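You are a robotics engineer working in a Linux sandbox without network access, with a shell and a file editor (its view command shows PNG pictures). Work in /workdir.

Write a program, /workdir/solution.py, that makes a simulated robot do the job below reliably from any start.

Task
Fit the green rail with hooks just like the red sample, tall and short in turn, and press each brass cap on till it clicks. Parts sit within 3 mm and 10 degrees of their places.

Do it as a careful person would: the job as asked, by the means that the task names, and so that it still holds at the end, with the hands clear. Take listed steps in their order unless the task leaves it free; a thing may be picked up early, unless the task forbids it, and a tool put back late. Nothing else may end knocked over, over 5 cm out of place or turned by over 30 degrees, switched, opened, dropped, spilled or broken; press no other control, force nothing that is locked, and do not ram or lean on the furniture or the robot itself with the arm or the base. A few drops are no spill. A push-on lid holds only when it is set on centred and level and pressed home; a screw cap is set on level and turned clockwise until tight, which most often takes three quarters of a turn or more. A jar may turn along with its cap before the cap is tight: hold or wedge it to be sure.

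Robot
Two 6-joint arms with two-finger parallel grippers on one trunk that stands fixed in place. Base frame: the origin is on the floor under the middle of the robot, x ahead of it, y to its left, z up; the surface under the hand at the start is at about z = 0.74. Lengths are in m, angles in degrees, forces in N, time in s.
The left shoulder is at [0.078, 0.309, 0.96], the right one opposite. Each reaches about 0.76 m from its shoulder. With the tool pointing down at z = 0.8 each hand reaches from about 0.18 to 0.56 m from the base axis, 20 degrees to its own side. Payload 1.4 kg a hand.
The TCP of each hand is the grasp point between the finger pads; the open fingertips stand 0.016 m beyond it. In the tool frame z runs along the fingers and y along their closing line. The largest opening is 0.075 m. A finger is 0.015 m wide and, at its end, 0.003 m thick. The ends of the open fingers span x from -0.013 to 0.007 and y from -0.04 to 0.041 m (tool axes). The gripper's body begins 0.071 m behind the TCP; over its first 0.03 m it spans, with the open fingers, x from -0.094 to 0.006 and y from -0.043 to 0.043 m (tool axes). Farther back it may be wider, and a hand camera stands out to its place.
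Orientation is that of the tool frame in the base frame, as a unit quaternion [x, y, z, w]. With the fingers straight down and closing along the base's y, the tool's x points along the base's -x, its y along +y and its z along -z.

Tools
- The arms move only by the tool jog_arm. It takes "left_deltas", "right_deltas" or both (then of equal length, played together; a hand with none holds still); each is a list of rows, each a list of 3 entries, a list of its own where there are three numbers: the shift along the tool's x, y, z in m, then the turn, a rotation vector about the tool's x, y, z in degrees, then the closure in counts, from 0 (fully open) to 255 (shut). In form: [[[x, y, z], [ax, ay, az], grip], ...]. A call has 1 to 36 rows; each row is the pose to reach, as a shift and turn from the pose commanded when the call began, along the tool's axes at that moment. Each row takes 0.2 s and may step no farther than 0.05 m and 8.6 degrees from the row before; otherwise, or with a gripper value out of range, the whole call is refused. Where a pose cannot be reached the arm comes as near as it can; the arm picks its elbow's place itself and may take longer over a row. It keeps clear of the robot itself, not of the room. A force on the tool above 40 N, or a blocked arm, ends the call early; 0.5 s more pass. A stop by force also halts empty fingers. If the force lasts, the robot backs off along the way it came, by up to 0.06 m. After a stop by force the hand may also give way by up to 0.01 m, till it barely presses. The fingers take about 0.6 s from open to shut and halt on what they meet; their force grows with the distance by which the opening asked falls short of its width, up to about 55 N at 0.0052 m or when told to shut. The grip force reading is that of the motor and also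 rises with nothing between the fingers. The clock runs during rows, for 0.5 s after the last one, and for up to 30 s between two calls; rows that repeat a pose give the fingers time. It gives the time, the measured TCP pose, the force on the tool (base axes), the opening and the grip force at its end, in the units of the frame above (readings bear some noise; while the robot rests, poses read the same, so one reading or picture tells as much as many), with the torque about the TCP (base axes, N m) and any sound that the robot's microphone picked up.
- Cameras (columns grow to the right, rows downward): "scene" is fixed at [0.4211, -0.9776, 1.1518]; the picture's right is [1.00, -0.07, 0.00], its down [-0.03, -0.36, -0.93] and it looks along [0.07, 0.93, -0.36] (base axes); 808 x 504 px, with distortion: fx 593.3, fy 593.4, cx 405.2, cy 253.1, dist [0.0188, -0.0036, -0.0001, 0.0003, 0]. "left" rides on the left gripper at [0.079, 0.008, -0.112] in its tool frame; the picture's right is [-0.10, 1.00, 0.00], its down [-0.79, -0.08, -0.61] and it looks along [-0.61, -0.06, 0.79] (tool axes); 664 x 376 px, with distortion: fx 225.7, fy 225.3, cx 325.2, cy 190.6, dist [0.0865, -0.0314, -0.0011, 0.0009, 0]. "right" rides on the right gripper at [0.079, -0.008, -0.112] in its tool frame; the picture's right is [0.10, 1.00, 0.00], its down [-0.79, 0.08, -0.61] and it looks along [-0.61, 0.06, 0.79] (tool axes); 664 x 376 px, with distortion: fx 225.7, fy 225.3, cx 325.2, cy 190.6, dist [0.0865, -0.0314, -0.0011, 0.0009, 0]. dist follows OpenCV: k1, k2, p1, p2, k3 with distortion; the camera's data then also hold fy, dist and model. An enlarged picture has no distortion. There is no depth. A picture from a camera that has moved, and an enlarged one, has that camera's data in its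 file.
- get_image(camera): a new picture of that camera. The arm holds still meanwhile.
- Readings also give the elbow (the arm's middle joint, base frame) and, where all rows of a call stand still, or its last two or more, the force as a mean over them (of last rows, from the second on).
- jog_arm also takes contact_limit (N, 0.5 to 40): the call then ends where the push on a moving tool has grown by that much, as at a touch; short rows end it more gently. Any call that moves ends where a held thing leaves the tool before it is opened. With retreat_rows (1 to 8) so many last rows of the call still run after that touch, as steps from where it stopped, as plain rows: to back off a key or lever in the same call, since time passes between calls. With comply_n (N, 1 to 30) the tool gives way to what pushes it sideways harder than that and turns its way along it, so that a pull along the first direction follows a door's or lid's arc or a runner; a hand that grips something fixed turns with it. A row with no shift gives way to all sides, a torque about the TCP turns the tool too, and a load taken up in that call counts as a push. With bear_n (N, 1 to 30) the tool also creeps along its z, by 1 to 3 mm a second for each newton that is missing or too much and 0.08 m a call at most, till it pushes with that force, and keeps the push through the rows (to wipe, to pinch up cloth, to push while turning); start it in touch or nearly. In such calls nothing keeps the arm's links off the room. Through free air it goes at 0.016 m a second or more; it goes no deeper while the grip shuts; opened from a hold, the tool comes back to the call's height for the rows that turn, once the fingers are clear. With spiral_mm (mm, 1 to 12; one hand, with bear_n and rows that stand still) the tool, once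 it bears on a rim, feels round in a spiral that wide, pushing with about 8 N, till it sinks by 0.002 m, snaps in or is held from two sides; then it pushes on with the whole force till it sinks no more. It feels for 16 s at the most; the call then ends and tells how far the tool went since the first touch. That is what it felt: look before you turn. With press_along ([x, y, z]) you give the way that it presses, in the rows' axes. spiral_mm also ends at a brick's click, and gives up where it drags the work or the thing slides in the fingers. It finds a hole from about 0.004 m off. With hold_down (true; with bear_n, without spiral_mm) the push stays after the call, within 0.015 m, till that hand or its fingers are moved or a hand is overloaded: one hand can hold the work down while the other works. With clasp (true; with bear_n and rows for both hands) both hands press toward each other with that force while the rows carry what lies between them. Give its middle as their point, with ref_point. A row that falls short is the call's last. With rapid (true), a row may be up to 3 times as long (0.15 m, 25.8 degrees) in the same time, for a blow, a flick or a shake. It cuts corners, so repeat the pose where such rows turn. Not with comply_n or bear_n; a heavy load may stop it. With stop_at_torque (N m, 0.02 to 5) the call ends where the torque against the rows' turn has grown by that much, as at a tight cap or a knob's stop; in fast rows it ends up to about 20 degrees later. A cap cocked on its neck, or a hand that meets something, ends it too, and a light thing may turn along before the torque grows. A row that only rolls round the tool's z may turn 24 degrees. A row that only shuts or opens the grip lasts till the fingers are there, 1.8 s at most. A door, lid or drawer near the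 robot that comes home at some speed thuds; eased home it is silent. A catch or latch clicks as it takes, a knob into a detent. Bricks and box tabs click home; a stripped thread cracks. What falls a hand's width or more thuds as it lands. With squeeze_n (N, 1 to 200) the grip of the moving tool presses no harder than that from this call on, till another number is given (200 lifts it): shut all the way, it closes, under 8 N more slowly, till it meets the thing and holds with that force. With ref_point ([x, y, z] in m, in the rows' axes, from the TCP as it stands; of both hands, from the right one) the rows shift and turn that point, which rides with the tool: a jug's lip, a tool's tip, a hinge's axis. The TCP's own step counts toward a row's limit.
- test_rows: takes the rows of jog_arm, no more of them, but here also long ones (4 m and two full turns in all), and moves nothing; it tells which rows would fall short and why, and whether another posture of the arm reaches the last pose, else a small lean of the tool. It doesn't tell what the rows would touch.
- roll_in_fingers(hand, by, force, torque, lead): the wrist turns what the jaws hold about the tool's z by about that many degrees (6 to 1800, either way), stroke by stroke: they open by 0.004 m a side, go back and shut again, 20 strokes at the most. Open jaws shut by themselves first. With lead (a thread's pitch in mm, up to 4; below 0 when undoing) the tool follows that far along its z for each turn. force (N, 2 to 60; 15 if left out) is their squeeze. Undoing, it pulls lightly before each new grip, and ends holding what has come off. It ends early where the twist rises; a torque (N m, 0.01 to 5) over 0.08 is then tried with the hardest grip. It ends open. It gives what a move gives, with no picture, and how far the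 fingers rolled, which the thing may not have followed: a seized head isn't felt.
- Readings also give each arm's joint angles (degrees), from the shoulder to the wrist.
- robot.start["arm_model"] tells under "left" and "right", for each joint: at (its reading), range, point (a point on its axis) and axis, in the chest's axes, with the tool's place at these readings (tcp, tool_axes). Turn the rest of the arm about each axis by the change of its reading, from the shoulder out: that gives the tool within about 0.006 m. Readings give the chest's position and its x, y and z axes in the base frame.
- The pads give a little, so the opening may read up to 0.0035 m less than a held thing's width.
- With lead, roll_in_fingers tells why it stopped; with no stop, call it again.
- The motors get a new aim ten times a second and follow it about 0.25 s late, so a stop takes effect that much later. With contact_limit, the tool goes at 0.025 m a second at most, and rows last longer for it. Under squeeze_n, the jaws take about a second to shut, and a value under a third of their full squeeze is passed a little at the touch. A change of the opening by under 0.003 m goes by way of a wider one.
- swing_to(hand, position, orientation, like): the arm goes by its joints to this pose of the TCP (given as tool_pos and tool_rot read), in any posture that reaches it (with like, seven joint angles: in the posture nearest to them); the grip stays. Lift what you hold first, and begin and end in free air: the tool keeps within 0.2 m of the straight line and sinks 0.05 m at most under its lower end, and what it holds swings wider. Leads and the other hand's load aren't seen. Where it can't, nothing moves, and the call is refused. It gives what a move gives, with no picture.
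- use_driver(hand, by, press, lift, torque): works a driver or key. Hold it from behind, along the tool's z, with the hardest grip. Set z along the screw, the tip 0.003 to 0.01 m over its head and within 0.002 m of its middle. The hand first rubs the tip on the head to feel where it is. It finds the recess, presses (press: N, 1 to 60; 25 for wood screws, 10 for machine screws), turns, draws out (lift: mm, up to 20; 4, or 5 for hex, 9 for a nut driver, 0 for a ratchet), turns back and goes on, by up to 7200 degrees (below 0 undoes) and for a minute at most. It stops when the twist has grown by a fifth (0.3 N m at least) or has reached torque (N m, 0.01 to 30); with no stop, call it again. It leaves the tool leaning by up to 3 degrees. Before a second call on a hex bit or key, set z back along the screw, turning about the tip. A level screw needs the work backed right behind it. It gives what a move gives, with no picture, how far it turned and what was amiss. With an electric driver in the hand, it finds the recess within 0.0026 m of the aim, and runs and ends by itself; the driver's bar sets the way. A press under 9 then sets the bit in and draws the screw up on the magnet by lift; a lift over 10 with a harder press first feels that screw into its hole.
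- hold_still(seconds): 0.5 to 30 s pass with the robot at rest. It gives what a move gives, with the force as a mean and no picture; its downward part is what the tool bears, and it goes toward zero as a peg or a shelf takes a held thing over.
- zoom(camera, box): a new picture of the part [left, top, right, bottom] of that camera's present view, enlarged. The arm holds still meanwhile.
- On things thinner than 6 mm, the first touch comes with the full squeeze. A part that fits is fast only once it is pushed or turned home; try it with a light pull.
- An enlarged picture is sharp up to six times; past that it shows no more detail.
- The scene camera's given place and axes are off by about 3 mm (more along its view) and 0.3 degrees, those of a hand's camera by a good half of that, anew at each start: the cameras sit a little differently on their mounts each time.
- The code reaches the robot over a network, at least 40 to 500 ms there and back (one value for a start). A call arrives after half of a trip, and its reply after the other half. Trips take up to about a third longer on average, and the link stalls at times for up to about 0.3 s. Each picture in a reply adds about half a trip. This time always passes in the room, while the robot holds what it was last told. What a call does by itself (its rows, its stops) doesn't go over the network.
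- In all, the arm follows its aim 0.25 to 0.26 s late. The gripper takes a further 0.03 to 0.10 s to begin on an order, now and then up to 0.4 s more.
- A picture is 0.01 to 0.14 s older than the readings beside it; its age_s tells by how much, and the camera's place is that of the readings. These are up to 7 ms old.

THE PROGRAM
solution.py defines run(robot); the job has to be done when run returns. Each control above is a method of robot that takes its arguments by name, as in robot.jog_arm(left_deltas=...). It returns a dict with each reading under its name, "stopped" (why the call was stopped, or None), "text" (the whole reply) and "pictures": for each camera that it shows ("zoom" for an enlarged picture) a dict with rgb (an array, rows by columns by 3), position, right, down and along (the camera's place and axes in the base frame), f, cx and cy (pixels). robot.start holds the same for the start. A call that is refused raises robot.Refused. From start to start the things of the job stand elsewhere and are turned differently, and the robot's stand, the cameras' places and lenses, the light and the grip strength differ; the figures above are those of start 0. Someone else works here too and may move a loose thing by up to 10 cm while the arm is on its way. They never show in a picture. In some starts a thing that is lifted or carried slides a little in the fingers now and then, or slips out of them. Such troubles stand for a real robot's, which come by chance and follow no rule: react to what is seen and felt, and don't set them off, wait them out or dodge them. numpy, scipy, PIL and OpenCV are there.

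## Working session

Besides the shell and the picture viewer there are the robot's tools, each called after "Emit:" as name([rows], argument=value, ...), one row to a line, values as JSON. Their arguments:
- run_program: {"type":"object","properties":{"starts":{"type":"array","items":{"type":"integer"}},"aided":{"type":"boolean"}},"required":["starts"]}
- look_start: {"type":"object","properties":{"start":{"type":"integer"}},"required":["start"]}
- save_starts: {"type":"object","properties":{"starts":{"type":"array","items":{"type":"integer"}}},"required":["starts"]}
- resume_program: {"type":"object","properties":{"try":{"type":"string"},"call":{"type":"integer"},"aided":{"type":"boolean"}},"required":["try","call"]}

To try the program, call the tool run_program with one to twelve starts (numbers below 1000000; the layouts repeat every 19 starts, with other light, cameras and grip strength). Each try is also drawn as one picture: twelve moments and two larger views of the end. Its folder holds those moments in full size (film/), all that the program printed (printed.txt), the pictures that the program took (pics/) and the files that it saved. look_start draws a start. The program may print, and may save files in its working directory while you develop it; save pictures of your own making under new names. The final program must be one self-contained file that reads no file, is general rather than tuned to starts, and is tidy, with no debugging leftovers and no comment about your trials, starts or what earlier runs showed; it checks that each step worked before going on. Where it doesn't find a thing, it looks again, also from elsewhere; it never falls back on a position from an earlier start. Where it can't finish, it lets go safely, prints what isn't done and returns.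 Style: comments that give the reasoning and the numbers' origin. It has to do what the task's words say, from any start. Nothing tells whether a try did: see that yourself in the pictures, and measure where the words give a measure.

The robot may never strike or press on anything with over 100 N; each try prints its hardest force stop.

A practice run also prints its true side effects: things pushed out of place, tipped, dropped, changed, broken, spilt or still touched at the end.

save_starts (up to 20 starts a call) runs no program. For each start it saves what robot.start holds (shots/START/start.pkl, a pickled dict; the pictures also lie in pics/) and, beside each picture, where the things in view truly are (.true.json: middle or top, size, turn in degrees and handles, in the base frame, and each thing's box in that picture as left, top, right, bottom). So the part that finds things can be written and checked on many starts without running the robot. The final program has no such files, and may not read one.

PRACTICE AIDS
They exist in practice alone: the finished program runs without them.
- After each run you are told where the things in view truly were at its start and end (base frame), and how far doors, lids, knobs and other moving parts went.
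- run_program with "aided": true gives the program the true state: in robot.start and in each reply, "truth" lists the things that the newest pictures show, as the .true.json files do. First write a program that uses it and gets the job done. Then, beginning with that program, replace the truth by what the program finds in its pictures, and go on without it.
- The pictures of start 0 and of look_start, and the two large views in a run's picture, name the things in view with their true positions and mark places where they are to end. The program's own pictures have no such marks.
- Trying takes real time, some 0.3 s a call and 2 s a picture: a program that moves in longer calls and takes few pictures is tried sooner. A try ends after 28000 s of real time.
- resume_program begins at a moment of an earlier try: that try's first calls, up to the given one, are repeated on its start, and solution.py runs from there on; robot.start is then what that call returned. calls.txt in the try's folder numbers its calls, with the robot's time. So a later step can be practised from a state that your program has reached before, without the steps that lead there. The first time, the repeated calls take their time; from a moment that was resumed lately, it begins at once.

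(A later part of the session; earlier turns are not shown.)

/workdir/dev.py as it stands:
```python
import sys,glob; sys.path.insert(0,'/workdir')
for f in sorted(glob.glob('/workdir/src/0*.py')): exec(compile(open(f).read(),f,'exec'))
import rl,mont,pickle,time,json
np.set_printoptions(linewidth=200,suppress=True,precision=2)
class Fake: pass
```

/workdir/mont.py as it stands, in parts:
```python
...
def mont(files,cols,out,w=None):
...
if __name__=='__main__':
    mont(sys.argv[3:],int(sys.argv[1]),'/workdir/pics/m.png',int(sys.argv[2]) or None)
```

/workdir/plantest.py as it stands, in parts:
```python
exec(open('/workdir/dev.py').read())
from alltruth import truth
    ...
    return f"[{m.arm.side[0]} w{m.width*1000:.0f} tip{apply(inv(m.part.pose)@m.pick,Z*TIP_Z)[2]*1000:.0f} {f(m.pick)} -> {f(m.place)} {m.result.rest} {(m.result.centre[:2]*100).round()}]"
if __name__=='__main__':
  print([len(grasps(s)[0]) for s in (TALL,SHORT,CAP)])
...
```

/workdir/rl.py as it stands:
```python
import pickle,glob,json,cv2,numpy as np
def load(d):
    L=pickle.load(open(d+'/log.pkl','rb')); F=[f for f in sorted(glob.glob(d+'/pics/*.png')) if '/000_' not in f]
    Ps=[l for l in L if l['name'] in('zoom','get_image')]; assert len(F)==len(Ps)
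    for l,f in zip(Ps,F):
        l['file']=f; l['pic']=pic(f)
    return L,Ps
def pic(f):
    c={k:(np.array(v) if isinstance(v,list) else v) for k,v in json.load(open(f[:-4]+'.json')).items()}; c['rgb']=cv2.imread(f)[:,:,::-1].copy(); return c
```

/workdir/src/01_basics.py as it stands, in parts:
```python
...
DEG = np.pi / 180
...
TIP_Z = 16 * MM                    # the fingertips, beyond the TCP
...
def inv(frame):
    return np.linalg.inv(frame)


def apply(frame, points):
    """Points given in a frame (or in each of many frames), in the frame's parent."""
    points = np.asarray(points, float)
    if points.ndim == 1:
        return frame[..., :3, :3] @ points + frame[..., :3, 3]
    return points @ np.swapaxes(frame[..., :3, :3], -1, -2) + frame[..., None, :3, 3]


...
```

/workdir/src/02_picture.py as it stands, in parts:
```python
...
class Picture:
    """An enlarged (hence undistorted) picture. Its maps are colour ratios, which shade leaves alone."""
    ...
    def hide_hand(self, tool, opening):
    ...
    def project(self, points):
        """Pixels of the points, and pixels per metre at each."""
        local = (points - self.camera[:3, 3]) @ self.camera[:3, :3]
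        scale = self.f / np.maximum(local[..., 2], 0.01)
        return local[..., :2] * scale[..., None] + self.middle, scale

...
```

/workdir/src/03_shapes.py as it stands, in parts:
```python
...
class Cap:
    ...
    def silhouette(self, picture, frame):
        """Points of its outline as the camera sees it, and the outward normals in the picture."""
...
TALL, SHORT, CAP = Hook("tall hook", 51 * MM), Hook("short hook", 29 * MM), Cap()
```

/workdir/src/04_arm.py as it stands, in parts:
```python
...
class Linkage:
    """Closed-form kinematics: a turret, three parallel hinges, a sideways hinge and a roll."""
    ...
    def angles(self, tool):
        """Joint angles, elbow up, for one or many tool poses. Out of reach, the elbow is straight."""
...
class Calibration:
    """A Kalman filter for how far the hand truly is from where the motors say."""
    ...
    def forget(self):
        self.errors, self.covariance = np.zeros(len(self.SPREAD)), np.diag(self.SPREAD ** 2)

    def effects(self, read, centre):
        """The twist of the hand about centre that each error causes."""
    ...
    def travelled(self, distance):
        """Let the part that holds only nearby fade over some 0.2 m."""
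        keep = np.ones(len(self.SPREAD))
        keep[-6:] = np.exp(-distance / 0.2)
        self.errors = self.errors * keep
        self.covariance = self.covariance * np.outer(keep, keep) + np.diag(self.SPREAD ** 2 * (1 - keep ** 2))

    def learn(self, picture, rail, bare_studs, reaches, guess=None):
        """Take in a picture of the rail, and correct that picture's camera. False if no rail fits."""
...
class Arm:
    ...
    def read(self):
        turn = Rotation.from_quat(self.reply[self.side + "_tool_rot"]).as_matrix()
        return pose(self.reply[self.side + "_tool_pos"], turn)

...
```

Emit:
run_program(starts=[0,10], aided=true)

```text
start 0: the program ran to its end; ended at 299 s after 212 calls; force stops 1, the hardest at 43 N; side effects: none; picture: runs/008_start0/film.png
truly, at the start (base frame, m): tall wire hook middle [0.348, -0.156, 0.765], turned 30.0 degrees; short wire hook middle [0.594, -0.3, 0.766], turned 76.0 degrees; tall wire hook middle [0.511, -0.355, 0.777], turned -32.0 degrees; short wire hook middle [0.617, -0.124, 0.766], turned -176.0 degrees; tall wire hook middle [0.522, 0.206, 0.777], turned -43.0 degrees; brass dome cap middle [0.372, -0.026, 0.747], turned -95.0 degrees; brass dome cap middle [0.455, 0.208, 0.759], turned -177.0 degrees; brass dome cap middle [0.625, 0.141, 0.759], turned -8.0 degrees; brass dome cap middle [0.509, -0.051, 0.759], turned -120.0 degrees; brass dome cap middle [0.519, -0.497, 0.759], turned 110.0 degrees; green rail middle [0.453, -0.15, 0.763], turned -90.0 degrees; hook rail job board middle [0.671, -0.15, 0.786], turned -90.0 degrees
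truly, at the end (base frame, m): tall wire hook middle [0.454, -0.318, 0.789], turned -91.0 degrees; short wire hook middle [0.455, -0.235, 0.778], turned -91.0 degrees; tall wire hook middle [0.511, -0.355, 0.777], turned -32.0 degrees; short wire hook middle [0.617, -0.124, 0.766], turned -176.0 degrees; tall wire hook middle [0.522, 0.206, 0.777], turned -43.0 degrees; brass dome cap middle [0.467, -0.234, 0.774], turned -115.0 degrees; brass dome cap middle [0.455, 0.208, 0.759], turned -177.0 degrees; brass dome cap middle [0.625, 0.141, 0.759], turned -8.0 degrees; brass dome cap middle [0.509, -0.051, 0.759], turned -120.0 degrees; brass dome cap middle [0.467, -0.318, 0.774], turned 150.0 degrees; green rail middle [0.453, -0.15, 0.763], turned -90.0 degrees; hook rail job board middle [0.671, -0.15, 0.786], turned -90.0 degrees; red sample rail middle [0.881, -0.15, 0.783], turned -90.0 degrees

start 10: the program crashed; ended at 207 s after 161 calls; force stops 0; side effects: none; picture: runs/008_start10/film.png
truly, at the start (base frame, m): tall wire hook middle [0.375, 0.231, 0.765], turned -89.0 degrees; short wire hook middle [0.641, -0.082, 0.766], turned -13.0 degrees; tall wire hook middle [0.497, -0.355, 0.777], turned 72.0 degrees; short wire hook middle [0.613, 0.282, 0.766], turned -2.0 degrees; tall wire hook middle [0.549, 0.357, 0.777], turned -136.0 degrees; brass dome cap middle [0.51, 0.303, 0.759], turned -104.0 degrees; brass dome cap middle [0.448, 0.256, 0.759], turned -75.0 degrees; brass dome cap middle [0.636, 0.013, 0.759], turned 152.0 degrees; brass dome cap middle [0.367, -0.063, 0.747], turned 77.0 degrees; brass dome cap middle [0.592, -0.112, 0.759], turned 22.0 degrees; green rail middle [0.453, -0.05, 0.763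], turned -90.0 degrees; hook rail job board middle [0.671, -0.05, 0.786], turned -90.0 degrees
truly, at the end (base frame, m): tall wire hook middle [0.375, 0.231, 0.765], turned -89.0 degrees; short wire hook middle [0.641, -0.078, 0.766], turned -20.0 degrees; tall wire hook middle [0.306, -0.403, 0.76], turned 98.0 degrees; short wire hook middle [0.613, 0.282, 0.766], turned -2.0 degrees; tall wire hook middle [0.549, 0.357, 0.777], turned -136.0 degrees; brass dome cap middle [0.51, 0.303, 0.759], turned -105.0 degrees; brass dome cap middle [0.448, 0.256, 0.759], turned -75.0 degrees; brass dome cap middle [0.636, 0.013, 0.759], turned 152.0 degrees; brass dome cap middle [0.467, -0.218, 0.774], turned 37.0 degrees; brass dome cap middle [0.592, -0.112, 0.759], turned 22.0 degrees; green rail middle [0.453, -0.05, 0.763], turned -90.0 degrees; hook rail job board middle [0.671, -0.05, 0.786], turned -90.0 degrees
Traceback (most recent call last):
  File "solution.py", line 1375, in run
    try: _run(Spy(robot))
         ~~~~^^^^^^^^^^^^
  File "solution.py", line 1343, in run
    m=plan(job.arms[1:],job.table,part,g,13*MM)[0]; log('MOVE',shape.name,idx,m.result is g,m.width)
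      ~~~~~~~~~~~~~~~~~~~~~~~~~~~~~~~~~~~~~~~~~^^^
IndexError: list index out of range
```

```bash
cd /workdir && grep -v "cal True" runs/008_start0/dbg.txt | cut -c1-230 | sed 's/  */ /g'
```

```text
[2 5s] [ 456.62 -153.73 0. ] [ 0. 0. -0.33]
[8 11s] mount right [array([ 0.2 , -1.09, -2.57]), array([ 0.22, -1.11, -2.62]), array([ 0.17, -1.08, -2.55])]
[31 64s] calibrated 9 [ 0.03 0.13 0.69 0.02 -0.55 0.18 0.5 -0.13 0.31 0.6 0.56 -0.01 0.36 -0.14 0.12 0.04 -0.2 -0.56 -0.58 0.21 -0.76 0.4 -0.08 0.08 0.27 0.16]
[33 68s] pic14 1.4s 3 | cap upright [376 -29 747] 0.89 ; cap rim [506 -57 763] 0.76 ; tall upright [ 356 -166 756] 0.65
[35 71s] pic15 1.4s 6 | cap rim [511 -58 763] 0.67 ; cap upright [629 132 759] 0.82 ; short upright [ 618 -124 760] 0.81 ; short upright [ 600 -306 760] 0.75
[37 75s] pic16 0.8s 6 | short upright [ 620 -125 760] 0.89
[39 79s] pic17 0.2s 6 | short upright [ 602 -306 760] 0.98
[41 81s] pic18 2.2s 7 | cap upright [ 520 -503 759] 0.89 ; short upright [ 620 -126 760] 0.90 ; short upright [ 602 -309 760] 0.82
[43 85s] pic19 2.0s 7 | 
[43 85s] MOVE tall hook 0 True 0.013999999999999999
[45 93s] pic20 0.1s 7 | tall upright [ 355 -165 756] 0.98
[45 93s] truth tall wire hook [0.348, -0.156, 0.765] 30.0 0 [0.74, 0.791]
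[47 96s] over tip [ 360.46 -173.35 794.7 ] miss [0.12 0.34 0.73] cmd-read [-0.15 -0.31 -0.75] F [-1.1, -1.1, 1.2] open 0.0268 0.1
[48 98s] down tip [ 360.34 -174.96 747.24] miss [ 0.01 -1.27 0.14] cmd-read [-0.07 1.31 -0.14] F [0.1, -0.5, 0.3] open 0.0268 0.0
[52 101s] settled tip [ 360.57 -173.27 747.23] miss [0.23 0.42 0.13] cmd-read [ 0.87 -0.15 1. ] F [-0.3, 0.3, -0.4] open 0.0268 0.1
[55 105s] shut tip [ 360.75 -174.09 747.54] miss [ 0.41 -0.4 0.43] cmd-read [0.67 0.65 0.7 ] F [0.91, 0.31, 0.09] open 0.0138 17.0
[56 107s] lifted tip [ 360.33 -173.84 839.81] miss None cmd-read [-0.03 0.18 -0.17] F [0.7, -0.4, -0.9] open 0.0138 16.6
[57 112s] carried tip [ 438.6 -321.86 839.59] miss None cmd-read [-0.48 0.19 -0.36] F [0.5, 0.2, -0.4] open 0.0138 16.5
[58 112s] learn True [ 0.37 0.71 -0.53]
[59 112s] truth tall wire hook [0.452, -0.318, 0.859] -91.0 1 [0.833, 0.885]
[59 112s] inhand pic 23 shift [-0.25 -0.25 0.75] turn [ 0.71 0.47 -0.55] match 0.7000277
[64 117s] over tip [ 438.22 -321.66 782.94] miss [ 0.12 -0.02 -0.49] cmd-read [-0.65 -0.45 -0.37] F [1.2, -0.2, 0.3] open 0.0138 16.5
[65 117s] truth tall wire hook [0.452, -0.318, 0.803] -91.0 2 [0.776, 0.829]
[65 117s] inhand pic 24 shift [ 0.36 -0.26 0.15] turn [0.32 0.42 0.12] match 0.6009001
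[66 119s] down tip [ 438.32 -322.06 771.05] miss [ 0.22 -0.41 0.63] cmd-read [-0.85 -0.05 -0.97] F [0.3, -0.2, 0.3] open 0.0138 16.6
[67 119s] truth tall wire hook [0.452, -0.318, 0.791] -91.0 2 [0.765, 0.817]
[67 119s] inhand pic 25 shift [ 0.42 -0.13 0. ] turn [ 0.66 0.61 -0.23] match 0.5784896
[68 121s] open tip [ 437.96 -321.96 770.66] miss [-0.14 -0.32 0.23] cmd-read [-0.55 -0.15 -0.57] F [-1.74, 0.47, 0.52] open 0.0268 0.1
[71 124s] truth tall wire hook [0.453, -0.318, 0.789] -91.0 0 [0.764, 0.815]
[71 124s] placed pic 26 [-0.31 -0.16 0.07] [-0.25 0.27 -0.7 ] 0.9528876
[71 124s] MOVE short hook 1 False 0.013999999999999999
[73 127s] pic27 0.2s 6 | short upright [ 602 -305 760] 0.98
[73 127s] truth short wire hook [0.594, -0.3, 0.766] 76.0 0 [0.752, 0.781]
[76 134s] over tip [ 613.7 -308.2 786.47] miss [-0.34 -0.44 0.17] cmd-read [ 0.4 -0.47 -1.69] F [0.1, -0.1, 1.1] open 0.0273 0.1
[77 135s] down tip [ 613.54 -307.8 759.57] miss [-0.5 -0.04 0.6 ] cmd-read [ 0.48 0.05 -0.62] F [0.1, 0.7, 0.3] open 0.0273 0.1
[80 138s] settled tip [ 614.22 -308. 758.46] miss [ 0.18 -0.23 -0.51] cmd-read [0.7 0.9 0.81] F [-0.6, 0.3, -0.3] open 0.0273 0.1
[83 141s] shut tip [ 614.23 -307.59 758.46] miss [ 0.18 0.17 -0.51] cmd-read [0.7 0.5 0.81] F [-0.05, -0.35, 0.16] open 0.0141 17.5
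[84 143s] lifted tip [ 613.27 -309.04 836.88] miss None cmd-read [0.69 1.28 1.5 ] F [-0.4, -0.6, -0.9] open 0.0141 17.5
[85 146s] carried tip [ 356.03 -192.23 835.87] miss None cmd-read [0.29 1.1 2.4 ] F [1.5, 1.5, 0.9] open 0.0141 17.2
[86 146s] truth short wire hook [0.343, -0.174, 0.841] 30.0 1 [0.826, 0.855]
[86 146s] inhand pic 29 shift [-0.44 0.13 -0.6 ] turn [2.2 0.12 0.31] match 0.7377625
[91 152s] over tip [ 356.58 -191.23 758.8 ] miss [ 0.16 -0.1 -0.69] cmd-read [1.42 0.16 0.3 ] F [-1.2, -1.4, 0.3] open 0.0141 17.3
[92 152s] truth short wire hook [0.344, -0.172, 0.764] 30.0 1 [0.749, 0.779]
[92 152s] inhand pic 30 shift [-0.23 -0.06 -0.72] turn [2.1 0.61 0.53] match 0.6730942
[93 153s] down tip [ 356.36 -192.21 749.04] miss [-0.06 -1.08 2.56] cmd-read [ 1.52 1.06 -2.4 ] F [-1.9, 1.1, 9.8] open 0.0141 17.0
[94 153s] truth short wire hook [0.344, -0.173, 0.755] 31.0 1 [0.74, 0.769]
[94 153s] inhand pic 31 shift [-0.43 0.24 -0.77] turn [2.6 1.18 0.44] match 0.66013825
[95 156s] open tip [ 356.32 -191.3 749.75] miss [-0.09 -0.17 3.26] cmd-read [ 1.62 0.16 -3.1 ] F [0.37, 0.13, -0.05] open 0.0269 0.2
[98 160s] truth short wire hook [0.344, -0.173, 0.754] 31.0 0 [0.74, 0.769]
[98 160s] placed pic 32 [ 0.97 -1.99 0.08] [0.1 0.05 0.27] 0.7998273
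[98 160s] MOVE short hook 1 True 0.013999999999999999
[101 168s] pic33 0.1s 6 | short upright [ 350 -180 748] 1.00
[101 168s] truth short wire hook [0.344, -0.173, 0.754] 31.0 0 [0.74, 0.769]
[104 175s] over tip [ 356.78 -191.37 771.63] miss [ 0.48 0.02 -0.3 ] cmd-read [ 0.54 -0.02 0.85] F [-0.7, -1.6, 0.7] open 0.0269 0.0
[105 176s] down tip [ 357.41 -191.82 747.18] miss [ 1.11 -0.43 0.1 ] cmd-read [-1.17 0.39 -0.1 ] F [-0.3, 0.7, 0.9] open 0.0269 0.0
[109 180s] settled tip [ 356.24 -190.93 747.69] miss [-0.06 0.46 0.61] cmd-read [-0.18 -0.25 0.36] F [0.8, -0.5, -1.5] open 0.0269 0.0
[112 183s] shut tip [ 356.14 -191.22 748.09] miss [-0.15 0.17 1.01] cmd-read [-0.08 0.05 -0.04] F [0.19, -0.17, -0.01] open 0.0141 16.4
[113 186s] lifted tip [ 355.05 -190.28 839.42] miss None cmd-read [ 1.2 -1.17 0.59] F [0.1, 0.1, -0.9] open 0.0141 16.6
[114 191s] carried tip [ 438.68 -238.4 840.25] miss None cmd-read [ 0.69 0.63 -0.4 ] F [-1.9, 1.4, -0.5] open 0.0141 16.0
[115 191s] learn True [0.2 0.85 0.44]
[116 191s] truth short wire hook [0.453, -0.234, 0.848] -90.0 2 [0.833, 0.863]
[116 191s] inhand pic 36 shift [ 1.06 -0.05 0.84] turn [-0.01 -0.63 -1.05] match 0.49991298
[121 196s] over tip [ 438.38 -238.25 782.94] miss [-0.98 -0.58 -1.06] cmd-read [1.1 1.3 0.7] F [1.9, 0.2, -0.4] open 0.0141 16.0
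[122 196s] truth short wire hook [0.453, -0.235, 0.79] -91.0 1 [0.775, 0.805]
[122 196s] inhand pic 37 shift [ 1.17 -0.05 1.17] turn [-0.66 -0.47 -0.77] match 0.54067147
[123 198s] down tip [ 439.29 -237.49 771.82] miss [-0.07 0.18 0.82] cmd-read [ 0.1 0.5 -0.7] F [-0.4, -0.6, 0.0] open 0.0141 16.3
[124 198s] truth short wire hook [0.454, -0.235, 0.78] -91.0 1 [0.765, 0.795]
[124 198s] inhand pic 38 shift [1.16 0.02 0.87] turn [-1.55 -0.09 -0.15] match 0.52534354
[125 200s] open tip [ 439.29 -237.39 771.82] miss [-0.07 0.28 0.81] cmd-read [ 0.1 0.4 -0.7] F [-0.31, -0.13, 0.49] open 0.027 0.1
[128 203s] truth short wire hook [0.454, -0.235, 0.778] -91.0 0 [0.764, 0.793]
[128 203s] placed pic 39 [ 0.95 -0.65 0.06] [ 0.1 0.26 -0.04] 0.8630905
[128 203s] MOVE cap 0 True 0.022
[130 206s] pic40 0.1s 5 | cap upright [ 521 -501 759] 0.93
[130 206s] truth brass dome cap [0.519, -0.497, 0.759] 110.0 0 [0.752, 0.766]
[133 212s] over tip [ 520.67 -500.86 770.85] miss [-0.05 -0.3 -0.36] cmd-read [-0.04 1.29 -1.29] F [-0.2, 0.2, 0.8] open 0.0346 0.0
[134 214s] down tip [ 520.72 -500.89 757.35] miss [ 0. -0.33 1.78] cmd-read [-0.04 0.35 -1.81] F [-0.6, -0.8, 0.9] open 0.0346 0.1
[135 214s] settled tip [ 520.6 -500.98 755.35] miss [-0.12 -0.42 -0.21] cmd-read [ 0.09 0.7 -1.24] F [-0.8, 0.8, 1.1] open 0.0346 0.0
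[138 217s] shut tip [ 520.6 -500.88 755.35] miss [-0.12 -0.32 -0.21] cmd-read [ 0.09 0.6 -1.24] F [0.07, -0.53, 0.48] open 0.0203 55.1
[139 219s] lifted tip [ 520.46 -501.73 836.34] miss None cmd-read [0.18 1.21 0.2 ] F [0.1, 0.1, -1.1] open 0.0203 54.9
[140 221s] carried tip [ 468.9 -323.53 839.02] miss None cmd-read [ 0.86 1.67 -2.48] F [3.4, -0.4, -1.2] open 0.0203 54.8
[141 221s] learn True [-0.52 0.37 -0.05]
[142 221s] truth brass dome cap [0.465, -0.32, 0.842] 150.0 2 [0.834, 0.849]
[142 221s] inhand pic 43 shift [ 1.63 -0.06 -1.52] turn [-1.41 0.72 -0.07] match 0.8956529918467304
[147 227s] over tip [ 471.08 -321.95 781.6 ] miss [ 1.31 -0.15 -0.34] cmd-read [ 0.33 1.21 -0.75] F [-0.5, -0.6, 0.2] open 0.0203 55.0
[148 227s] truth tall wire hook [0.453, -0.318, 0.789] -91.0 0 [0.764, 0.815]
[148 227s] truth brass dome cap [0.468, -0.32, 0.785] 150.0 2 [0.777, 0.793]
[148 227s] inhand pic 44 shift [ 2.29 -0.09 -2.13] turn [-5.35 1.51 -0.02] match 0.6397449867224432
[149 228s] press6 tip [ 471.18 -321.33 775.88] miss [1.41 0.47 6.94] cmd-read [ 0.13 0.61 -0.94] F [-1.41, 0.42, 2.15] open 0.0203 55.2
[150 230s] press4 tip [ 470.55 -321. 774.48] miss [0.77 0.8 5.54] cmd-read [ 0.73 0.31 -1.55] F [-2.19, 0.59, 3.81] open 0.0203 54.5
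[151 231s] press2 tip [ 470. -320.77 772.17] miss [0.23 1.03 3.24] cmd-read [ 1.23 0.11 -1.25] F [-1.26, 0.31, 0.99] open 0.0203 55.2
[152 231s] truth tall wire hook [0.454, -0.318, 0.789] -91.0 0 [0.764, 0.815]
[152 231s] truth brass dome cap [0.467, -0.318, 0.776] 150.0 2 [0.768, 0.783]
[153 233s] press0 tip [ 470.55 -320.4 771.19] miss [0.78 1.4 2.25] cmd-read [ 0.73 -0.29 -2.25] F [0.52, -0.42, 4.02] open 0.0203 54.8
[154 234s] press-2 tip [ 470.41 -320.7 770.28] miss [0.64 1.1 1.35] cmd-read [ 0.83 0.01 -3.35] F [-3.57, -0.03, 7.27] open 0.0203 55.1
[155 235s] !! None ['heard: snap']
[155 235s] press-4 tip [ 469.98 -320.77 769.28] miss [0.21 1.03 0.34] cmd-read [ 1.23 0.11 -4.35] F [-3.05, -0.15, 10.06] open 0.0203 55.4
[156 235s] truth tall wire hook [0.454, -0.318, 0.789] -91.0 0 [0.764, 0.815]
[156 235s] truth brass dome cap [0.467, -0.318, 0.774] 150.0 1 [0.766, 0.781]
[157 237s] press-7 tip [ 470.11 -319.98 768.69] miss [ 0.34 1.82 -0.25] cmd-read [ 1.13 -0.69 -6.76] F [-2.05, -0.56, 16.03] open 0.0203 54.9
[158 238s] press-10 tip [ 469.57 -320.18 767.59] miss [-0.2 1.62 -1.35] cmd-read [ 1.63 -0.49 -8.66] F [-6.34, -0.17, 22.07] open 0.0203 54.5
[159 240s] press-14 tip [ 468.63 -320.28 765.2 ] miss [-1.14 1.52 -3.74] cmd-read [ 2.53 -0.39 -10.26] F [-5.87, -0.34, 29.79] open 0.0203 55.3
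[160 241s] press-18 tip [ 467.46 -320.78 762.8 ] miss [-2.31 1.02 -6.14] cmd-read [ 3.63 0.11 -11.87] F [-6.56, -0.2, 32.26] open 0.0203 54.9
[161 242s] !! stopped in row 3 (right hand): the force on the tool passed its limit at 43 N (the readings are from after the stop); the commanded pose is now the measured one ['stops so far: 1, the hardest at 43 N']
[161 242s] press-23 tip [ 469.64 -319.99 768.3 ] miss [-0.13 1.81 -0.63] cmd-read [0. 0. 0.] F [-10.64, -0.71, 40.58] open 0.0203 55.0
[162 242s] truth tall wire hook [0.454, -0.318, 0.789] -91.0 0 [0.764, 0.815]
[162 242s] truth brass dome cap [0.468, -0.318, 0.774] 150.0 1 [0.766, 0.781]
[163 243s] !! None ['stops so far: 1, the hardest at 43 N']
[164 246s] !! None ['stops so far: 1, the hardest at 43 N']
[164 246s] open tip [ 470.58 -320.09 770.29] miss [0.81 1.71 1.36] cmd-read [-0.9 0.1 -2. ] F [-0.64, 0.02, 0.6] open 0.0346 0.1
[165 247s] !! None ['stops so far: 1, the hardest at 43 N']
[166 249s] !! None ['stops so far: 1, the hardest at 43 N']
[167 249s] truth tall wire hook [0.454, -0.318, 0.789] -91.0 0 [0.764, 0.815]
[167 249s] truth brass dome cap [0.467, -0.318, 0.774] 150.0 0 [0.767, 0.781]
[167 249s] placed pic 48 [ 2.45 0.11 -0.09] [-0.02 -0.05 -0.15] 0.3770237613072745
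[167 249s] MOVE cap 1 True 0.022
[168 253s] !! None ['stops so far: 1, the hardest at 43 N']
[169 253s] pic49 0.1s 4 | cap upright [377 -29 747] 0.97
[169 253s] truth brass dome cap [0.372, -0.026, 0.747] -95.0 0 [0.74, 0.754]
[170 254s] !! None ['stops so far: 1, the hardest at 43 N']
[171 256s] !! None ['stops so far: 1, the hardest at 43 N']
[172 257s] !! None ['stops so far: 1, the hardest at 43 N']
[173 258s] !! None ['stops so far: 1, the hardest at 43 N']
[174 259s] !! None ['stops so far: 1, the hardest at 43 N']
[175 260s] !! None ['stops so far: 1, the hardest at 43 N']
[175 260s] over tip [376.95 -29.62 755.32] miss [-0.2 -1.08 -3.02] cmd-read [3.7 0.26 7.99] F [0.8, 1.1, 0.5] open 0.0345 0.0
[176 261s] !! None ['stops so far: 1, the hardest at 43 N']
[176 261s] down tip [373.66 -29.06 740.76] miss [-3.49 -0.53 -2.96] cmd-read [3.3 0.52 2.96] F [3.2, 1.3, 7.8] open 0.0345 0.2
[177 262s] !! None ['stops so far: 1, the hardest at 43 N']
[178 263s] !! None ['stops so far: 1, the hardest at 43 N']
[179 264s] !! None ['stops so far: 1, the hardest at 43 N']
[180 264s] !! None ['stops so far: 1, the hardest at 43 N']
[180 264s] settled tip [377.33 -28.21 741.8 ] miss [ 0.18 0.33 -1.91] cmd-read [ 4.08 -0.08 6.86] F [0.5, 0.3, -0.2] open 0.0345 0.1
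[182 266s] !! None ['stops so far: 1, the hardest at 43 N']
[183 267s] !! None ['stops so far: 1, the hardest at 43 N']
[183 267s] shut tip [378.13 -28.11 742.39] miss [ 0.98 0.43 -1.33] cmd-read [ 3.28 -0.18 6.26] F [-1.09, -0.82, -0.09] open 0.0206 55.0
[184 269s] !! None ['stops so far: 1, the hardest at 43 N']
[184 269s] lifted tip [373.89 -27.33 827.49] miss None cmd-read [ 3.01 -1.31 8.08] F [1.2, 1.5, -1.0] open 0.0206 54.9
[185 272s] !! None ['stops so far: 1, the hardest at 43 N']
[185 272s] carried tip [ 469.17 -236.63 830.51] miss None cmd-read [ 1.86 -1.28 4.94] F [-2.2, -0.6, -0.6] open 0.0206 54.7
[186 272s] learn True [ 0.11 -0.69 0.04]
[187 272s] truth brass dome cap [0.464, -0.234, 0.836] -116.0 1 [0.829, 0.844]
[187 272s] inhand pic 52 shift [ 1.3 0.13 -0.18] turn [-2.59 -2.11 0.05] match 0.8740281403487526
[188 273s] !! None ['stops so far: 1, the hardest at 43 N']
[189 274s] !! None ['stops so far: 1, the hardest at 43 N']
[190 275s] !! None ['stops so far: 1, the hardest at 43 N']
[191 276s] !! None ['stops so far: 1, the hardest at 43 N']
[192 277s] !! None ['stops so far: 1, the hardest at 43 N']
[192 277s] over tip [ 470.14 -238.32 778.25] miss [-1.06 -0.51 -2.58] cmd-read [2.75 0.38 7.58] F [1.1, 1.0, -1.3] open 0.0206 55.2
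[193 277s] truth short wire hook [0.455, -0.235, 0.778] -91.0 0 [0.764, 0.793]
[193 277s] truth brass dome cap [0.465, -0.234, 0.784] -115.0 1 [0.777, 0.791]
[193 277s] inhand pic 53 shift [ 2.32 0.37 -1.34] turn [-3.27 -2.12 -0.03] match 0.7982860242343659
[194 278s] !! None ['stops so far: 1, the hardest at 43 N']
[194 278s] press6 tip [ 471.4 -238.61 768.34] miss [ 0.2 -0.8 0.52] cmd-read [1.45 0.68 5.52] F [1.27, 0.0, 2.15] open 0.0206 55.1
[195 280s] !! None ['stops so far: 1, the hardest at 43 N']
[195 280s] press4 tip [ 471.3 -238.61 768.04] miss [ 0.09 -0.79 0.22] cmd-read [1.55 0.68 3.81] F [2.38, 0.55, 8.07] open 0.0206 54.7
[196 281s] !! None ['stops so far: 1, the hardest at 43 N']
[196 281s] press2 tip [ 471.49 -238.71 767.24] miss [ 0.28 -0.89 -0.58] cmd-read [1.35 0.78 2.61] F [-1.95, 0.31, 9.06] open 0.0206 55.0
[197 281s] truth short wire hook [0.455, -0.235, 0.778] -91.0 0 [0.764, 0.793]
[197 281s] truth brass dome cap [0.467, -0.234, 0.775] -115.0 0 [0.767, 0.782]
[198 282s] !! None ['heard: snap', 'stops so far: 1, the hardest at 43 N']
[198 282s] press0 tip [ 471.38 -238.7 766.34] miss [ 0.17 -0.89 -1.48] cmd-read [1.45 0.78 1.51] F [-0.55, 0.08, 7.91] open 0.0206 55.0
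[199 284s] !! None ['stops so far: 1, the hardest at 43 N']
[199 284s] press-2 tip [ 471.28 -238.11 766.04] miss [ 0.08 -0.29 -1.78] cmd-read [ 1.55 0.18 -0.19] F [1.72, 0.39, 13.81] open 0.0206 55.0
[200 285s] !! None ['stops so far: 1, the hardest at 43 N']
[200 285s] press-4 tip [ 471.25 -238.4 765.74] miss [ 0.04 -0.58 -2.08] cmd-read [ 1.55 0.48 -1.89] F [-1.52, -0.14, 14.91] open 0.0206 55.1
[201 285s] truth short wire hook [0.455, -0.235, 0.778] -91.0 0 [0.764, 0.793]
[201 285s] truth brass dome cap [0.467, -0.234, 0.774] -115.0 0 [0.767, 0.781]
[202 286s] !! None ['stops so far: 1, the hardest at 43 N']
[202 286s] press-7 tip [ 470.65 -237.9 764.95] miss [-0.56 -0.08 -2.87] cmd-read [ 2.15 -0.02 -4.09] F [-0.5, -0.47, 20.26] open 0.0206 54.9
[203 288s] !! None ['stops so far: 1, the hardest at 43 N']
[203 288s] press-10 tip [ 470.62 -237.6 764.45] miss [-0.59 0.22 -3.38] cmd-read [ 2.15 -0.32 -6.6 ] F [-1.2, -0.59, 24.87] open 0.0206 54.6
[204 289s] !! None ['stops so far: 1, the hardest at 43 N']
[204 289s] press-14 tip [ 468.61 -238.22 762.28] miss [-2.59 -0.41 -5.54] cmd-read [ 4.05 0.28 -8.4 ] F [-1.42, -0.26, 28.72] open 0.0206 55.4
[205 290s] !! None ['stops so far: 1, the hardest at 43 N']
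[205 290s] press-18 tip [ 467.24 -239.31 759.09] miss [-3.97 -1.5 -8.74] cmd-read [ 5.25 1.38 -9.2 ] F [-1.91, -0.38, 30.04] open 0.0206 55.3
[206 292s] !! None ['stops so far: 1, the hardest at 43 N']
[206 292s] press-23 tip [ 466.3 -239.6 757.8] miss [ -4.91 -1.79 -10.02] cmd-read [ 6.15 1.68 -12.9 ] F [0.77, -0.05, 37.36] open 0.0206 54.9
[207 292s] truth short wire hook [0.455, -0.235, 0.778] -91.0 0 [0.764, 0.793]
[207 292s] truth brass dome cap [0.468, -0.234, 0.774] -115.0 0 [0.766, 0.781]
[208 293s] !! None ['stops so far: 1, the hardest at 43 N']
[209 295s] !! None ['stops so far: 1, the hardest at 43 N']
[209 295s] open tip [ 471.23 -238.3 766.55] miss [ 0.02 -0.49 -1.28] cmd-read [-4.5 -1.2 -8.8] F [1.71, 0.65, 0.86] open 0.0354 0.2
[210 297s] !! None ['stops so far: 1, the hardest at 43 N']
[211 298s] !! None ['stops so far: 1, the hardest at 43 N']
[212 298s] truth short wire hook [0.455, -0.235, 0.778] -91.0 0 [0.764, 0.793]
[212 298s] truth brass dome cap [0.467, -0.234, 0.774] -115.0 0 [0.767, 0.781]
[212 298s] placed pic 57 [ 1.81 0.97 -0.24] [-0. -0.04 -0.08] 0.6502302235323668
[212 298s] cpu 14.030061292
```

```bash
cd /workdir && grep -v "cal True\|stops so far\|press" runs/008_start10/dbg.txt | sed 's/  */ /g; s/cmd-read \[[^]]*\]//' | cut -c1-150 | sed -n '4,62p'
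```

```text
[32 55s] pic14 0.7s 2 | cap upright [366 -69 747] 0.92 ; short upright [ 499 -363 760] 0.74
[34 58s] pic15 0.9s 4 | cap upright [ 588 -119 759] 0.78 ; short upright [634 -95 760] 0.78
[36 60s] pic16 1.1s 5 | cap leaning [ 590 -120 756] 0.93 ; cap leaning [630 2 757] 0.80 ; short upright [634 -97 760] 0.86
[38 64s] pic17 0.0s 5 | 
[40 66s] pic18 1.7s 5 | cap leaning [ 591 -119 755] 0.89 ; tall upright [ 501 -367 768] 0.67 ; short upright [ 634 -101 760] 0.74
[42 69s] pic19 0.7s 5 | 
[42 69s] MOVE tall hook 0 False 0.013999999999999997
[44 73s] pic20 0.2s 5 | tall upright [ 501 -364 768] 0.98
[44 73s] truth tall wire hook [0.497, -0.355, 0.777] 72.0 0 [0.752, 0.803]
[47 76s] over tip [ 509.5 -367.1 806.9] miss [-0.73 0.29 -0.09]  F [0.6, -0.2, 0.9] open 0.0271 0.0
[48 78s] down tip [ 509.26 -366.88 759.09] miss [-0.97 0.51 -0.03]  F [0.1, 0.2, -0.9] open 0.0271 0.0
[52 81s] settled tip [ 511.68 -367.29 759.83] miss [1.45 0.1 0.71]  F [-3.2, 0.9, 0.2] open 0.0271 0.1
[55 84s] shut tip [ 510.17 -367.35 757.97] miss [-0.06 0.04 -1.15]  F [0.94, -0.4, -0.06] open 0.0135 21.1
[56 86s] lifted tip [ 510.14 -366.45 836.76] miss None  F [-0.5, 0.3, -0.6] open 0.0135 20.9
[57 89s] carried tip [ 349.44 -339.34 836.9 ] miss None  F [1.2, -1.1, -1.0] open 0.0135 21.0
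[58 89s] truth tall wire hook [0.352, -0.314, 0.85] -1.0 1 [0.824, 0.877]
[58 89s] inhand pic 22 shift [ 0.11 1.12 -0.98] turn [-5.26 0.02 -1.6 ] match 0.73971707
[62 93s] over tip [ 350.12 -339.66 758.89] miss [0.12 0.16 0.04]  F [0.7, -0.8, -1.7] open 0.0135 21.4
[63 93s] truth tall wire hook [0.354, -0.314, 0.773] -1.0 2 [0.747, 0.799]
[63 93s] inhand pic 23 shift [ 0.3 1.03 -1.03] turn [-5. 0.71 -1.62] match 0.6578517
[64 95s] down tip [ 350.22 -341.54 749.75] miss [ 0.23 -1.72 3.9 ]  F [-0.6, -0.2, 11.6] open 0.0135 21.6
[65 95s] truth tall wire hook [0.355, -0.316, 0.765] -1.0 0 [0.74, 0.791]
[65 95s] inhand pic 24 shift [ 0.31 1.04 -0.78] turn [-3.34 0.89 -1.49] match 0.78568846
[66 97s] open tip [ 350.78 -341.05 750.64] miss [ 0.79 -1.23 4.79]  F [0.38, 0.32, -0.21] open 0.0264 0.0
[69 100s] truth tall wire hook [0.355, -0.316, 0.765] -2.0 0 [0.74, 0.791]
[69 100s] placed pic 25 [ 1.16 -2.09 0.09] [-0.12 -0.02 -1.82] 0.7859972
[69 100s] MOVE tall hook 0 True 0.013999999999999999
[72 108s] pic26 0.1s 5 | tall upright [ 351 -329 756] 0.98
[72 108s] truth tall wire hook [0.355, -0.316, 0.765] -2.0 0 [0.74, 0.791]
[74 112s] over tip [ 350.76 -338.24 793.78] miss [-0.2 0.37 -0.19]  F [-1.1, -0.4, 0.8] open 0.0275 0.0
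[75 114s] down tip [ 350.6 -337.99 747.26] miss [-0.37 0.62 0.16]  F [0.9, -0.1, -0.1] open 0.0275 0.0
[76 115s] settled tip [ 350.98 -338.58 746.56] miss [ 0.01 0.03 -0.54]  F [-0.4, 0.7, -1.0] open 0.0275 0.1
[79 118s] shut tip [ 351.34 -338.53 746.46] miss [ 0.38 0.08 -0.64]  F [0.92, -0.09, 0.4] open 0.0135 19.5
[80 120s] lifted tip [ 349.99 -338.75 837.38] miss None  F [-0.3, -0.3, -1.9] open 0.0097 0.0
[81 121s] !! stopped in row 3 (right hand): the held thing left the tool; the commanded pose is now the measured one []
[81 121s] carried tip [ 350.28 -338.19 837.38] miss None  F [1.6, -0.7, 0.1] open 0.0 15.8
[82 121s] learn True [0.29 0.76 0.73]
[83 121s] inhand pic 29 shift [0. 0. 0.] turn [ 0. -0. 0.] match 0.0
[85 125s] over tip [ 434.36 -225.04 782.65] miss [0.02 0.22 0.28]  F [-0.7, -0.6, 0.6] open 0.0 14.8
[86 125s] inhand pic 30 shift [0. 0. 0.] turn [ 0. -0. -0.] match 0.0
[87 126s] down tip [ 433.75 -224.22 771.48] miss [-0.58 1.05 2.11]  F [0.6, 0.2, -0.3] open 0.0 15.3
[88 126s] inhand pic 31 shift [0. 0. 0.] turn [-0. 0. -0.] match 0.0
[89 128s] open tip [ 433.75 -224.22 771.48] miss [-0.58 1.05 2.11]  F [0.29, -0.07, 0.48] open 0.027 0.0
[92 131s] placed pic 32 [-0.13 -1.93 0. ] [-0. 0. -3.28] 0.060734197
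[92 131s] MOVE short hook 1 True 0.014
[94 135s] pic33 1.1s 4 | cap leaning [ 590 -120 755] 0.97 ; cap upright [633 -2 759] 0.57 ; short upright [ 636 -102 760] 0.88
[94 135s] truth short wire hook [0.641, -0.082, 0.766] -13.0 0 [0.752, 0.781]
[97 142s] over tip [ 633.61 -113.24 788.31] miss [0.08 0.84 0.35]  F [-3.5, -1.1, 0.9] open 0.0269 0.1
[98 143s] down tip [ 631.92 -112.38 764.76] miss [-1.6 1.7 1.72]  F [0.1, -0.6, -0.2] open 0.0269 0.1
[100 144s] settled tip [ 633.71 -114.17 763.03] miss [ 0.19 -0.09 -0.01]  F [4.2, 0.5, -1.5] open 0.0269 0.1
[103 148s] shut tip [ 632.33 -114.23 762.27] miss [-1.2 -0.15 -0.77]  F [-1.11, 0.34, 0.06] open 0.0 12.8
[104 149s] lifted tip [ 631.31 -113.5 839.5 ] miss None  F [-1.3, 1.2, -1.1] open 0.0 12.3
[105 153s] carried tip [ 431.96 -142.45 843.82] miss None  F [0.5, -0.2, 0.0] open 0.0 12.3
[106 153s] learn True [ 0.28 -0.97 -0.18]
[107 153s] inhand pic 36 shift [ 0.01 -0.42 0.02] turn [-0.28 2.14 1.28] match 0.6239986
[112 157s] over tip [ 433.98 -140.96 786.44] miss [0.11 0.32 0.22]  F [1.1, -0.4, -0.5] open 0.0 12.4
[113 157s] inhand pic 37 shift [0.01 0.75 0.58] turn [1.06 0.57 0.02] match 0.14866297
[114 159s] down tip [ 433.24 -140.88 775.02] miss [-0.63 0.39 1.8 ]  F [-0.3, 0.5, 0.8] open 0.0 12.5
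[115 159s] inhand pic 38 shift [-0.09 1.04 0.25] turn [ 0.85 -0.2 0.74] match 0.32346916
```

```bash
cd /workdir && cat > show.py <<'E'
exec(open('/workdir/dev.py').read())
SH={s.name:s for s in (TALL,SHORT,CAP)}
_c={}
def infos(run):
    if run not in _c:
        d=glob.glob(f'/workdir/runs/{run}')[0]
        _c[run]=({i['k']:i for i in pickle.load(open(d+'/pics.pkl','rb'))},sorted([f for f in glob.glob(d+'/pics/*.png') if '/000_' not in f],key=lambda f:int(f.split('/')[-1].split('_')[0])))
    return _c[run]
def getpic(run,k):
    I,F=infos(run); i=I[k]; sh=rl.pic(F[k-1])
    p=Picture(sh,i['camera'],i['gains'],sh['f']/i['scale']); p.tool=i['camera']@inv(i['mount']); p.hide_hand(p.tool,i['opening']); p.info=i; p.k=k; p.shot=sh; p.read=i['read']; p.mount=i['mount']
    return p
def draw(p,items=None,up=1,crop=None,gain=1.0):
    im=np.clip(255*(p.shot['rgb'][...,::-1]/255.)**gain,0,255).astype(np.uint8); im=cv2.resize(im,None,fx=up,fy=up,interpolation=cv2.INTER_CUBIC)
    items=[(SH[n],f) for n,f in p.info['draw']] if items is None else items
    for s,f in items:
        pts=s.silhouette(p,f)[0] if isinstance(s,Cap) else apply(f,s.points)
        for q in p.project(pts)[0]: cv2.circle(im,tuple(np.round((q+.5)*up-.5).astype(int)),1,(255,0,255),-1)
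    for c in cv2.findContours(cv2.resize((p.clear<.5).astype(np.uint8),None,fx=up,fy=up),cv2.RETR_LIST,cv2.CHAIN_APPROX_NONE)[0]: im[c[::3,0,1],c[::3,0,0]]=(0,0,255)
    if crop is not None and items:
        c=p.project(apply(items[0][1],items[0][0].centre)); r=int(crop*c[1]*up); im=cv2.getRectSubPix(im,(2*r,2*r),tuple(map(float,c[0]*up)))
    cv2.putText(im,str(p.k),(5,22),0,0.8,(0,255,255),2); return im
if __name__=='__main__':
    run,cols,w=sys.argv[1],int(sys.argv[2]),int(sys.argv[3])
    mont.mont([draw(getpic(run,int(k)),gain=.8) for k in sys.argv[4:]],cols,'/workdir/pics/m.png',w)
E
python3 show.py 008_start0 3 560 20 21 24 26 37 39 41 44 48
```

```text
(no output)
```

View /workdir/pics/m.png

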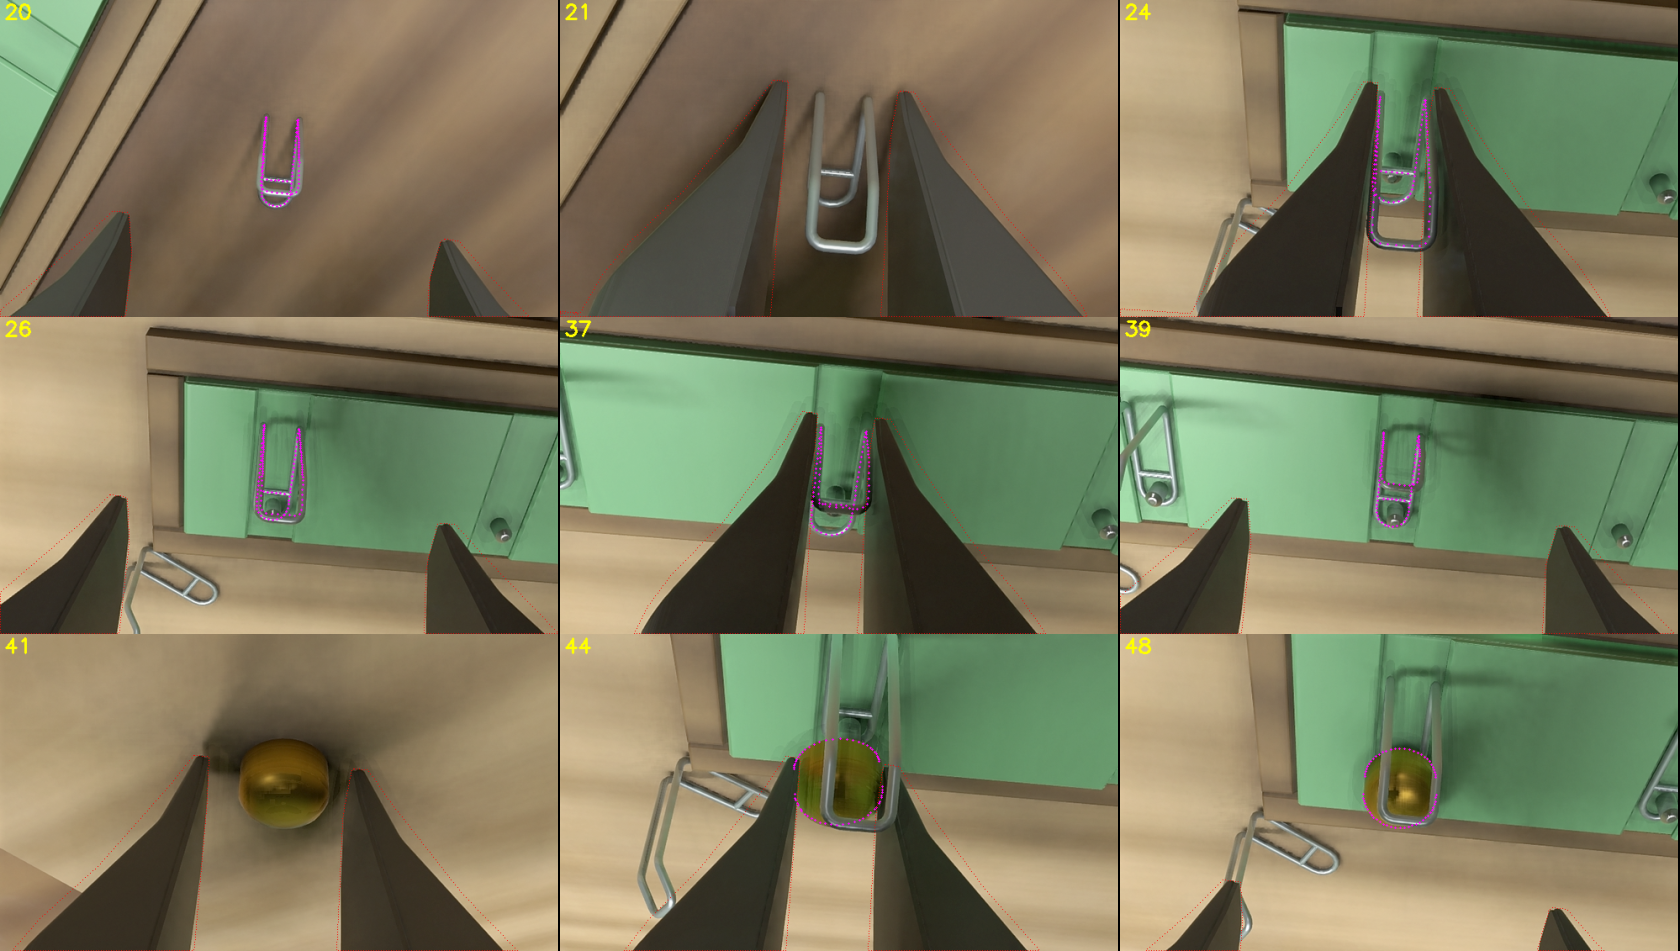

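```bash
cd /workdir && cat > /tmp/a.py <<'E'
exec(open('/workdir/show.py').read().split("if __name__")[0])
for run,s,ks in (('008_start0',0,(21,25,28,31,34,41,50)),('008_start10',10,(21,24,27,34))):
    d=pickle.load(open(f'shots/{s}/start.pkl','rb')); L=Linkage(d,'right'); C=Calibration(L)
    I,F=infos(run); rail=[i['rail'] for i in I.values() if 'rail' in i][0]
    P=[getpic(run,k) for k in range(5,14)]
    for p in P: C.travelled(.3); C.learn(p,rail,list(range(5)),(40,40,25,12,6,3,2,2))
    r=C.errors; C.forget()
    for p in P: C.travelled(.3); C.learn(p,rail,list(range(5)),(6,3,2,2),r); print((L.angles(p.read)/DEG).round(),p.read[:3,3].round(2),C.errors[-6:-3]*1000)
    for k in ks:
        rd=I[k]['read']; E=C.effects(rd,apply(rd,Z*TIP_Z)); S=np.sqrt(np.diag(E@C.covariance@E.T))
        print(run,k,rd[:3,3],(L.angles(rd)/DEG).round(),'sigma',S[:3]*1000,S[3:]/DEG,'corr',(E@C.errors)[:3]*1000)
E
python3 /tmp/a.py; python3 show.py 008_start10 3 560 15 16 18 33 34 22 26 27 24
```

```text
[13.  6. 83. 76. -0. 13.] [ 0.37 -0.22  0.98] [0.01 0.   0.  ]
[ 67.  22. 102.  33. -39. -60.] [ 0.33 -0.    0.89] [-0.02 -0.04  0.  ]
[-42.   7. 117.  41.  45.  47.] [ 0.36 -0.38  0.91] [-0.06  0.03 -0.09]
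[  16.   11.  124.   10.   35. -103.] [ 0.42 -0.14  0.85] [ 0.1  -0.26 -0.01]
[ 43.  12. 120.  14. -32. 102.] [ 0.39 -0.06  0.86] [ 0.01 -0.39  0.03]
[ 47.  49.  44.  80. -25. 100.] [0.43 0.05 0.88] [-0.04 -0.15 -0.01]
[ -13.   33.   71.   80.   26. -102.] [ 0.46 -0.36  0.88] [ 0.05  0.12 -0.22]
[-13. -24. 137.  27.   8.  82.] [ 0.36 -0.3   0.92] [-0.07 -0.2  -0.  ]
[14. 35. 93. 24. 39. 66.] [ 0.45 -0.06  0.86] [-0.38  0.2  -0.04]
008_start0 21 [ 0.36 -0.17  0.76] [ 31.  30. 109.  41.   1. -90.] sigma [0.9  0.9  0.97] [0.22 0.35 0.13] corr [ 4.27 -6.12  2.68]
008_start0 25 [ 0.44 -0.32  0.79] [-3. 42. 78. 58.  1. -3.] sigma [0.84 0.76 0.95] [0.21 0.35 0.14] corr [ 1.82 -3.53  1.02]
008_start0 28 [ 0.6  -0.3   0.77] [ 1. 54. 62. 34. -6. 13.] sigma [0.92 0.95 1.56] [0.19 0.39 0.14] corr [ 1.31 -3.48 -1.91]
008_start0 31 [ 0.35 -0.18  0.76] [ 30.  28. 112.  40. -28.  90.] sigma [0.96 0.91 0.97] [0.22 0.37 0.14] corr [ 4.49 -5.21  2.91]
008_start0 34 [ 0.35 -0.19  0.76] [ 29.  28. 112.  40.   1. -93.] sigma [0.94 0.9  1.  ] [0.22 0.35 0.13] corr [ 4.05 -6.05  2.83]
008_start0 41 [ 0.52 -0.5   0.77] [-24.  53.  61.  48.  -4.  15.] sigma [1.25 1.04 1.62] [0.25 0.36 0.14] corr [ 0.61 -1.43 -0.82]
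008_start0 50 [ 0.37 -0.02  0.76] [40. 49. 73. 52. -0. 19.] sigma [0.57 0.72 0.9 ] [0.19 0.34 0.14] corr [ 5.01 -5.74 -0.05]
[25. 12. 77. 76. -0. 25.] [ 0.37 -0.14  0.98] [-0. -0.  0.]
[-20.  -6. 123.  39.  42. -74.] [ 0.37 -0.32  0.89] [-0.06 -0.01  0.02]
[ 70.  32.  84.  37. -38. -64.] [0.34 0.08 0.9 ] [-0.05 -0.09 -0.03]
[ 36.  30.  95.  18.  32. -98.] [0.44 0.03 0.86] [ 0.1  -0.26 -0.04]
[ 46.  12. 119.  15. -32. 104.] [ 0.38 -0.04  0.86] [-0.02 -0.24 -0.07]
[ -1.  -2. 136.   6.   8.  82.] [ 0.4  -0.24  0.87] [ 0.03  0.18 -0.04]
[ 21. -25. 140.  24.  -6. -80.] [ 0.35 -0.25  0.91] [ 0.12 -0.26  0.01]
[-15.  31.  67.  84.  27.  62.] [ 0.45 -0.29  0.95] [-0.04  0.21  0.01]
[ 48.  50.  41.  83. -25. 101.] [0.42 0.06 0.89] [-0.22  0.05  0.06]
008_start10 21 [ 0.51 -0.36  0.78] [-8. 49. 67. 50. -2. 10.] sigma [1.03 0.8  1.21] [0.22 0.35 0.13] corr [-6.09 -6.78 -0.44]
008_start10 24 [ 0.36 -0.33  0.76] [ -9.  25. 115.  38. -11.  82.] sigma [1.17 0.67 1.08] [0.28 0.35 0.13] corr [-5.52 -5.37  3.1 ]
008_start10 27 [ 0.35 -0.33  0.76] [  2.  26. 116.  37.   1. -86.] sigma [1.42 0.92 1.11] [0.19 0.37 0.13] corr [-4.54 -8.07  4.11]
008_start10 34 [ 0.63 -0.12  0.78] [  8.  74.  30.  50.  50. -57.] sigma [0.89 0.98 1.54] [0.19 0.36 0.16] corr [-2.29 -9.6  -6.85]
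```

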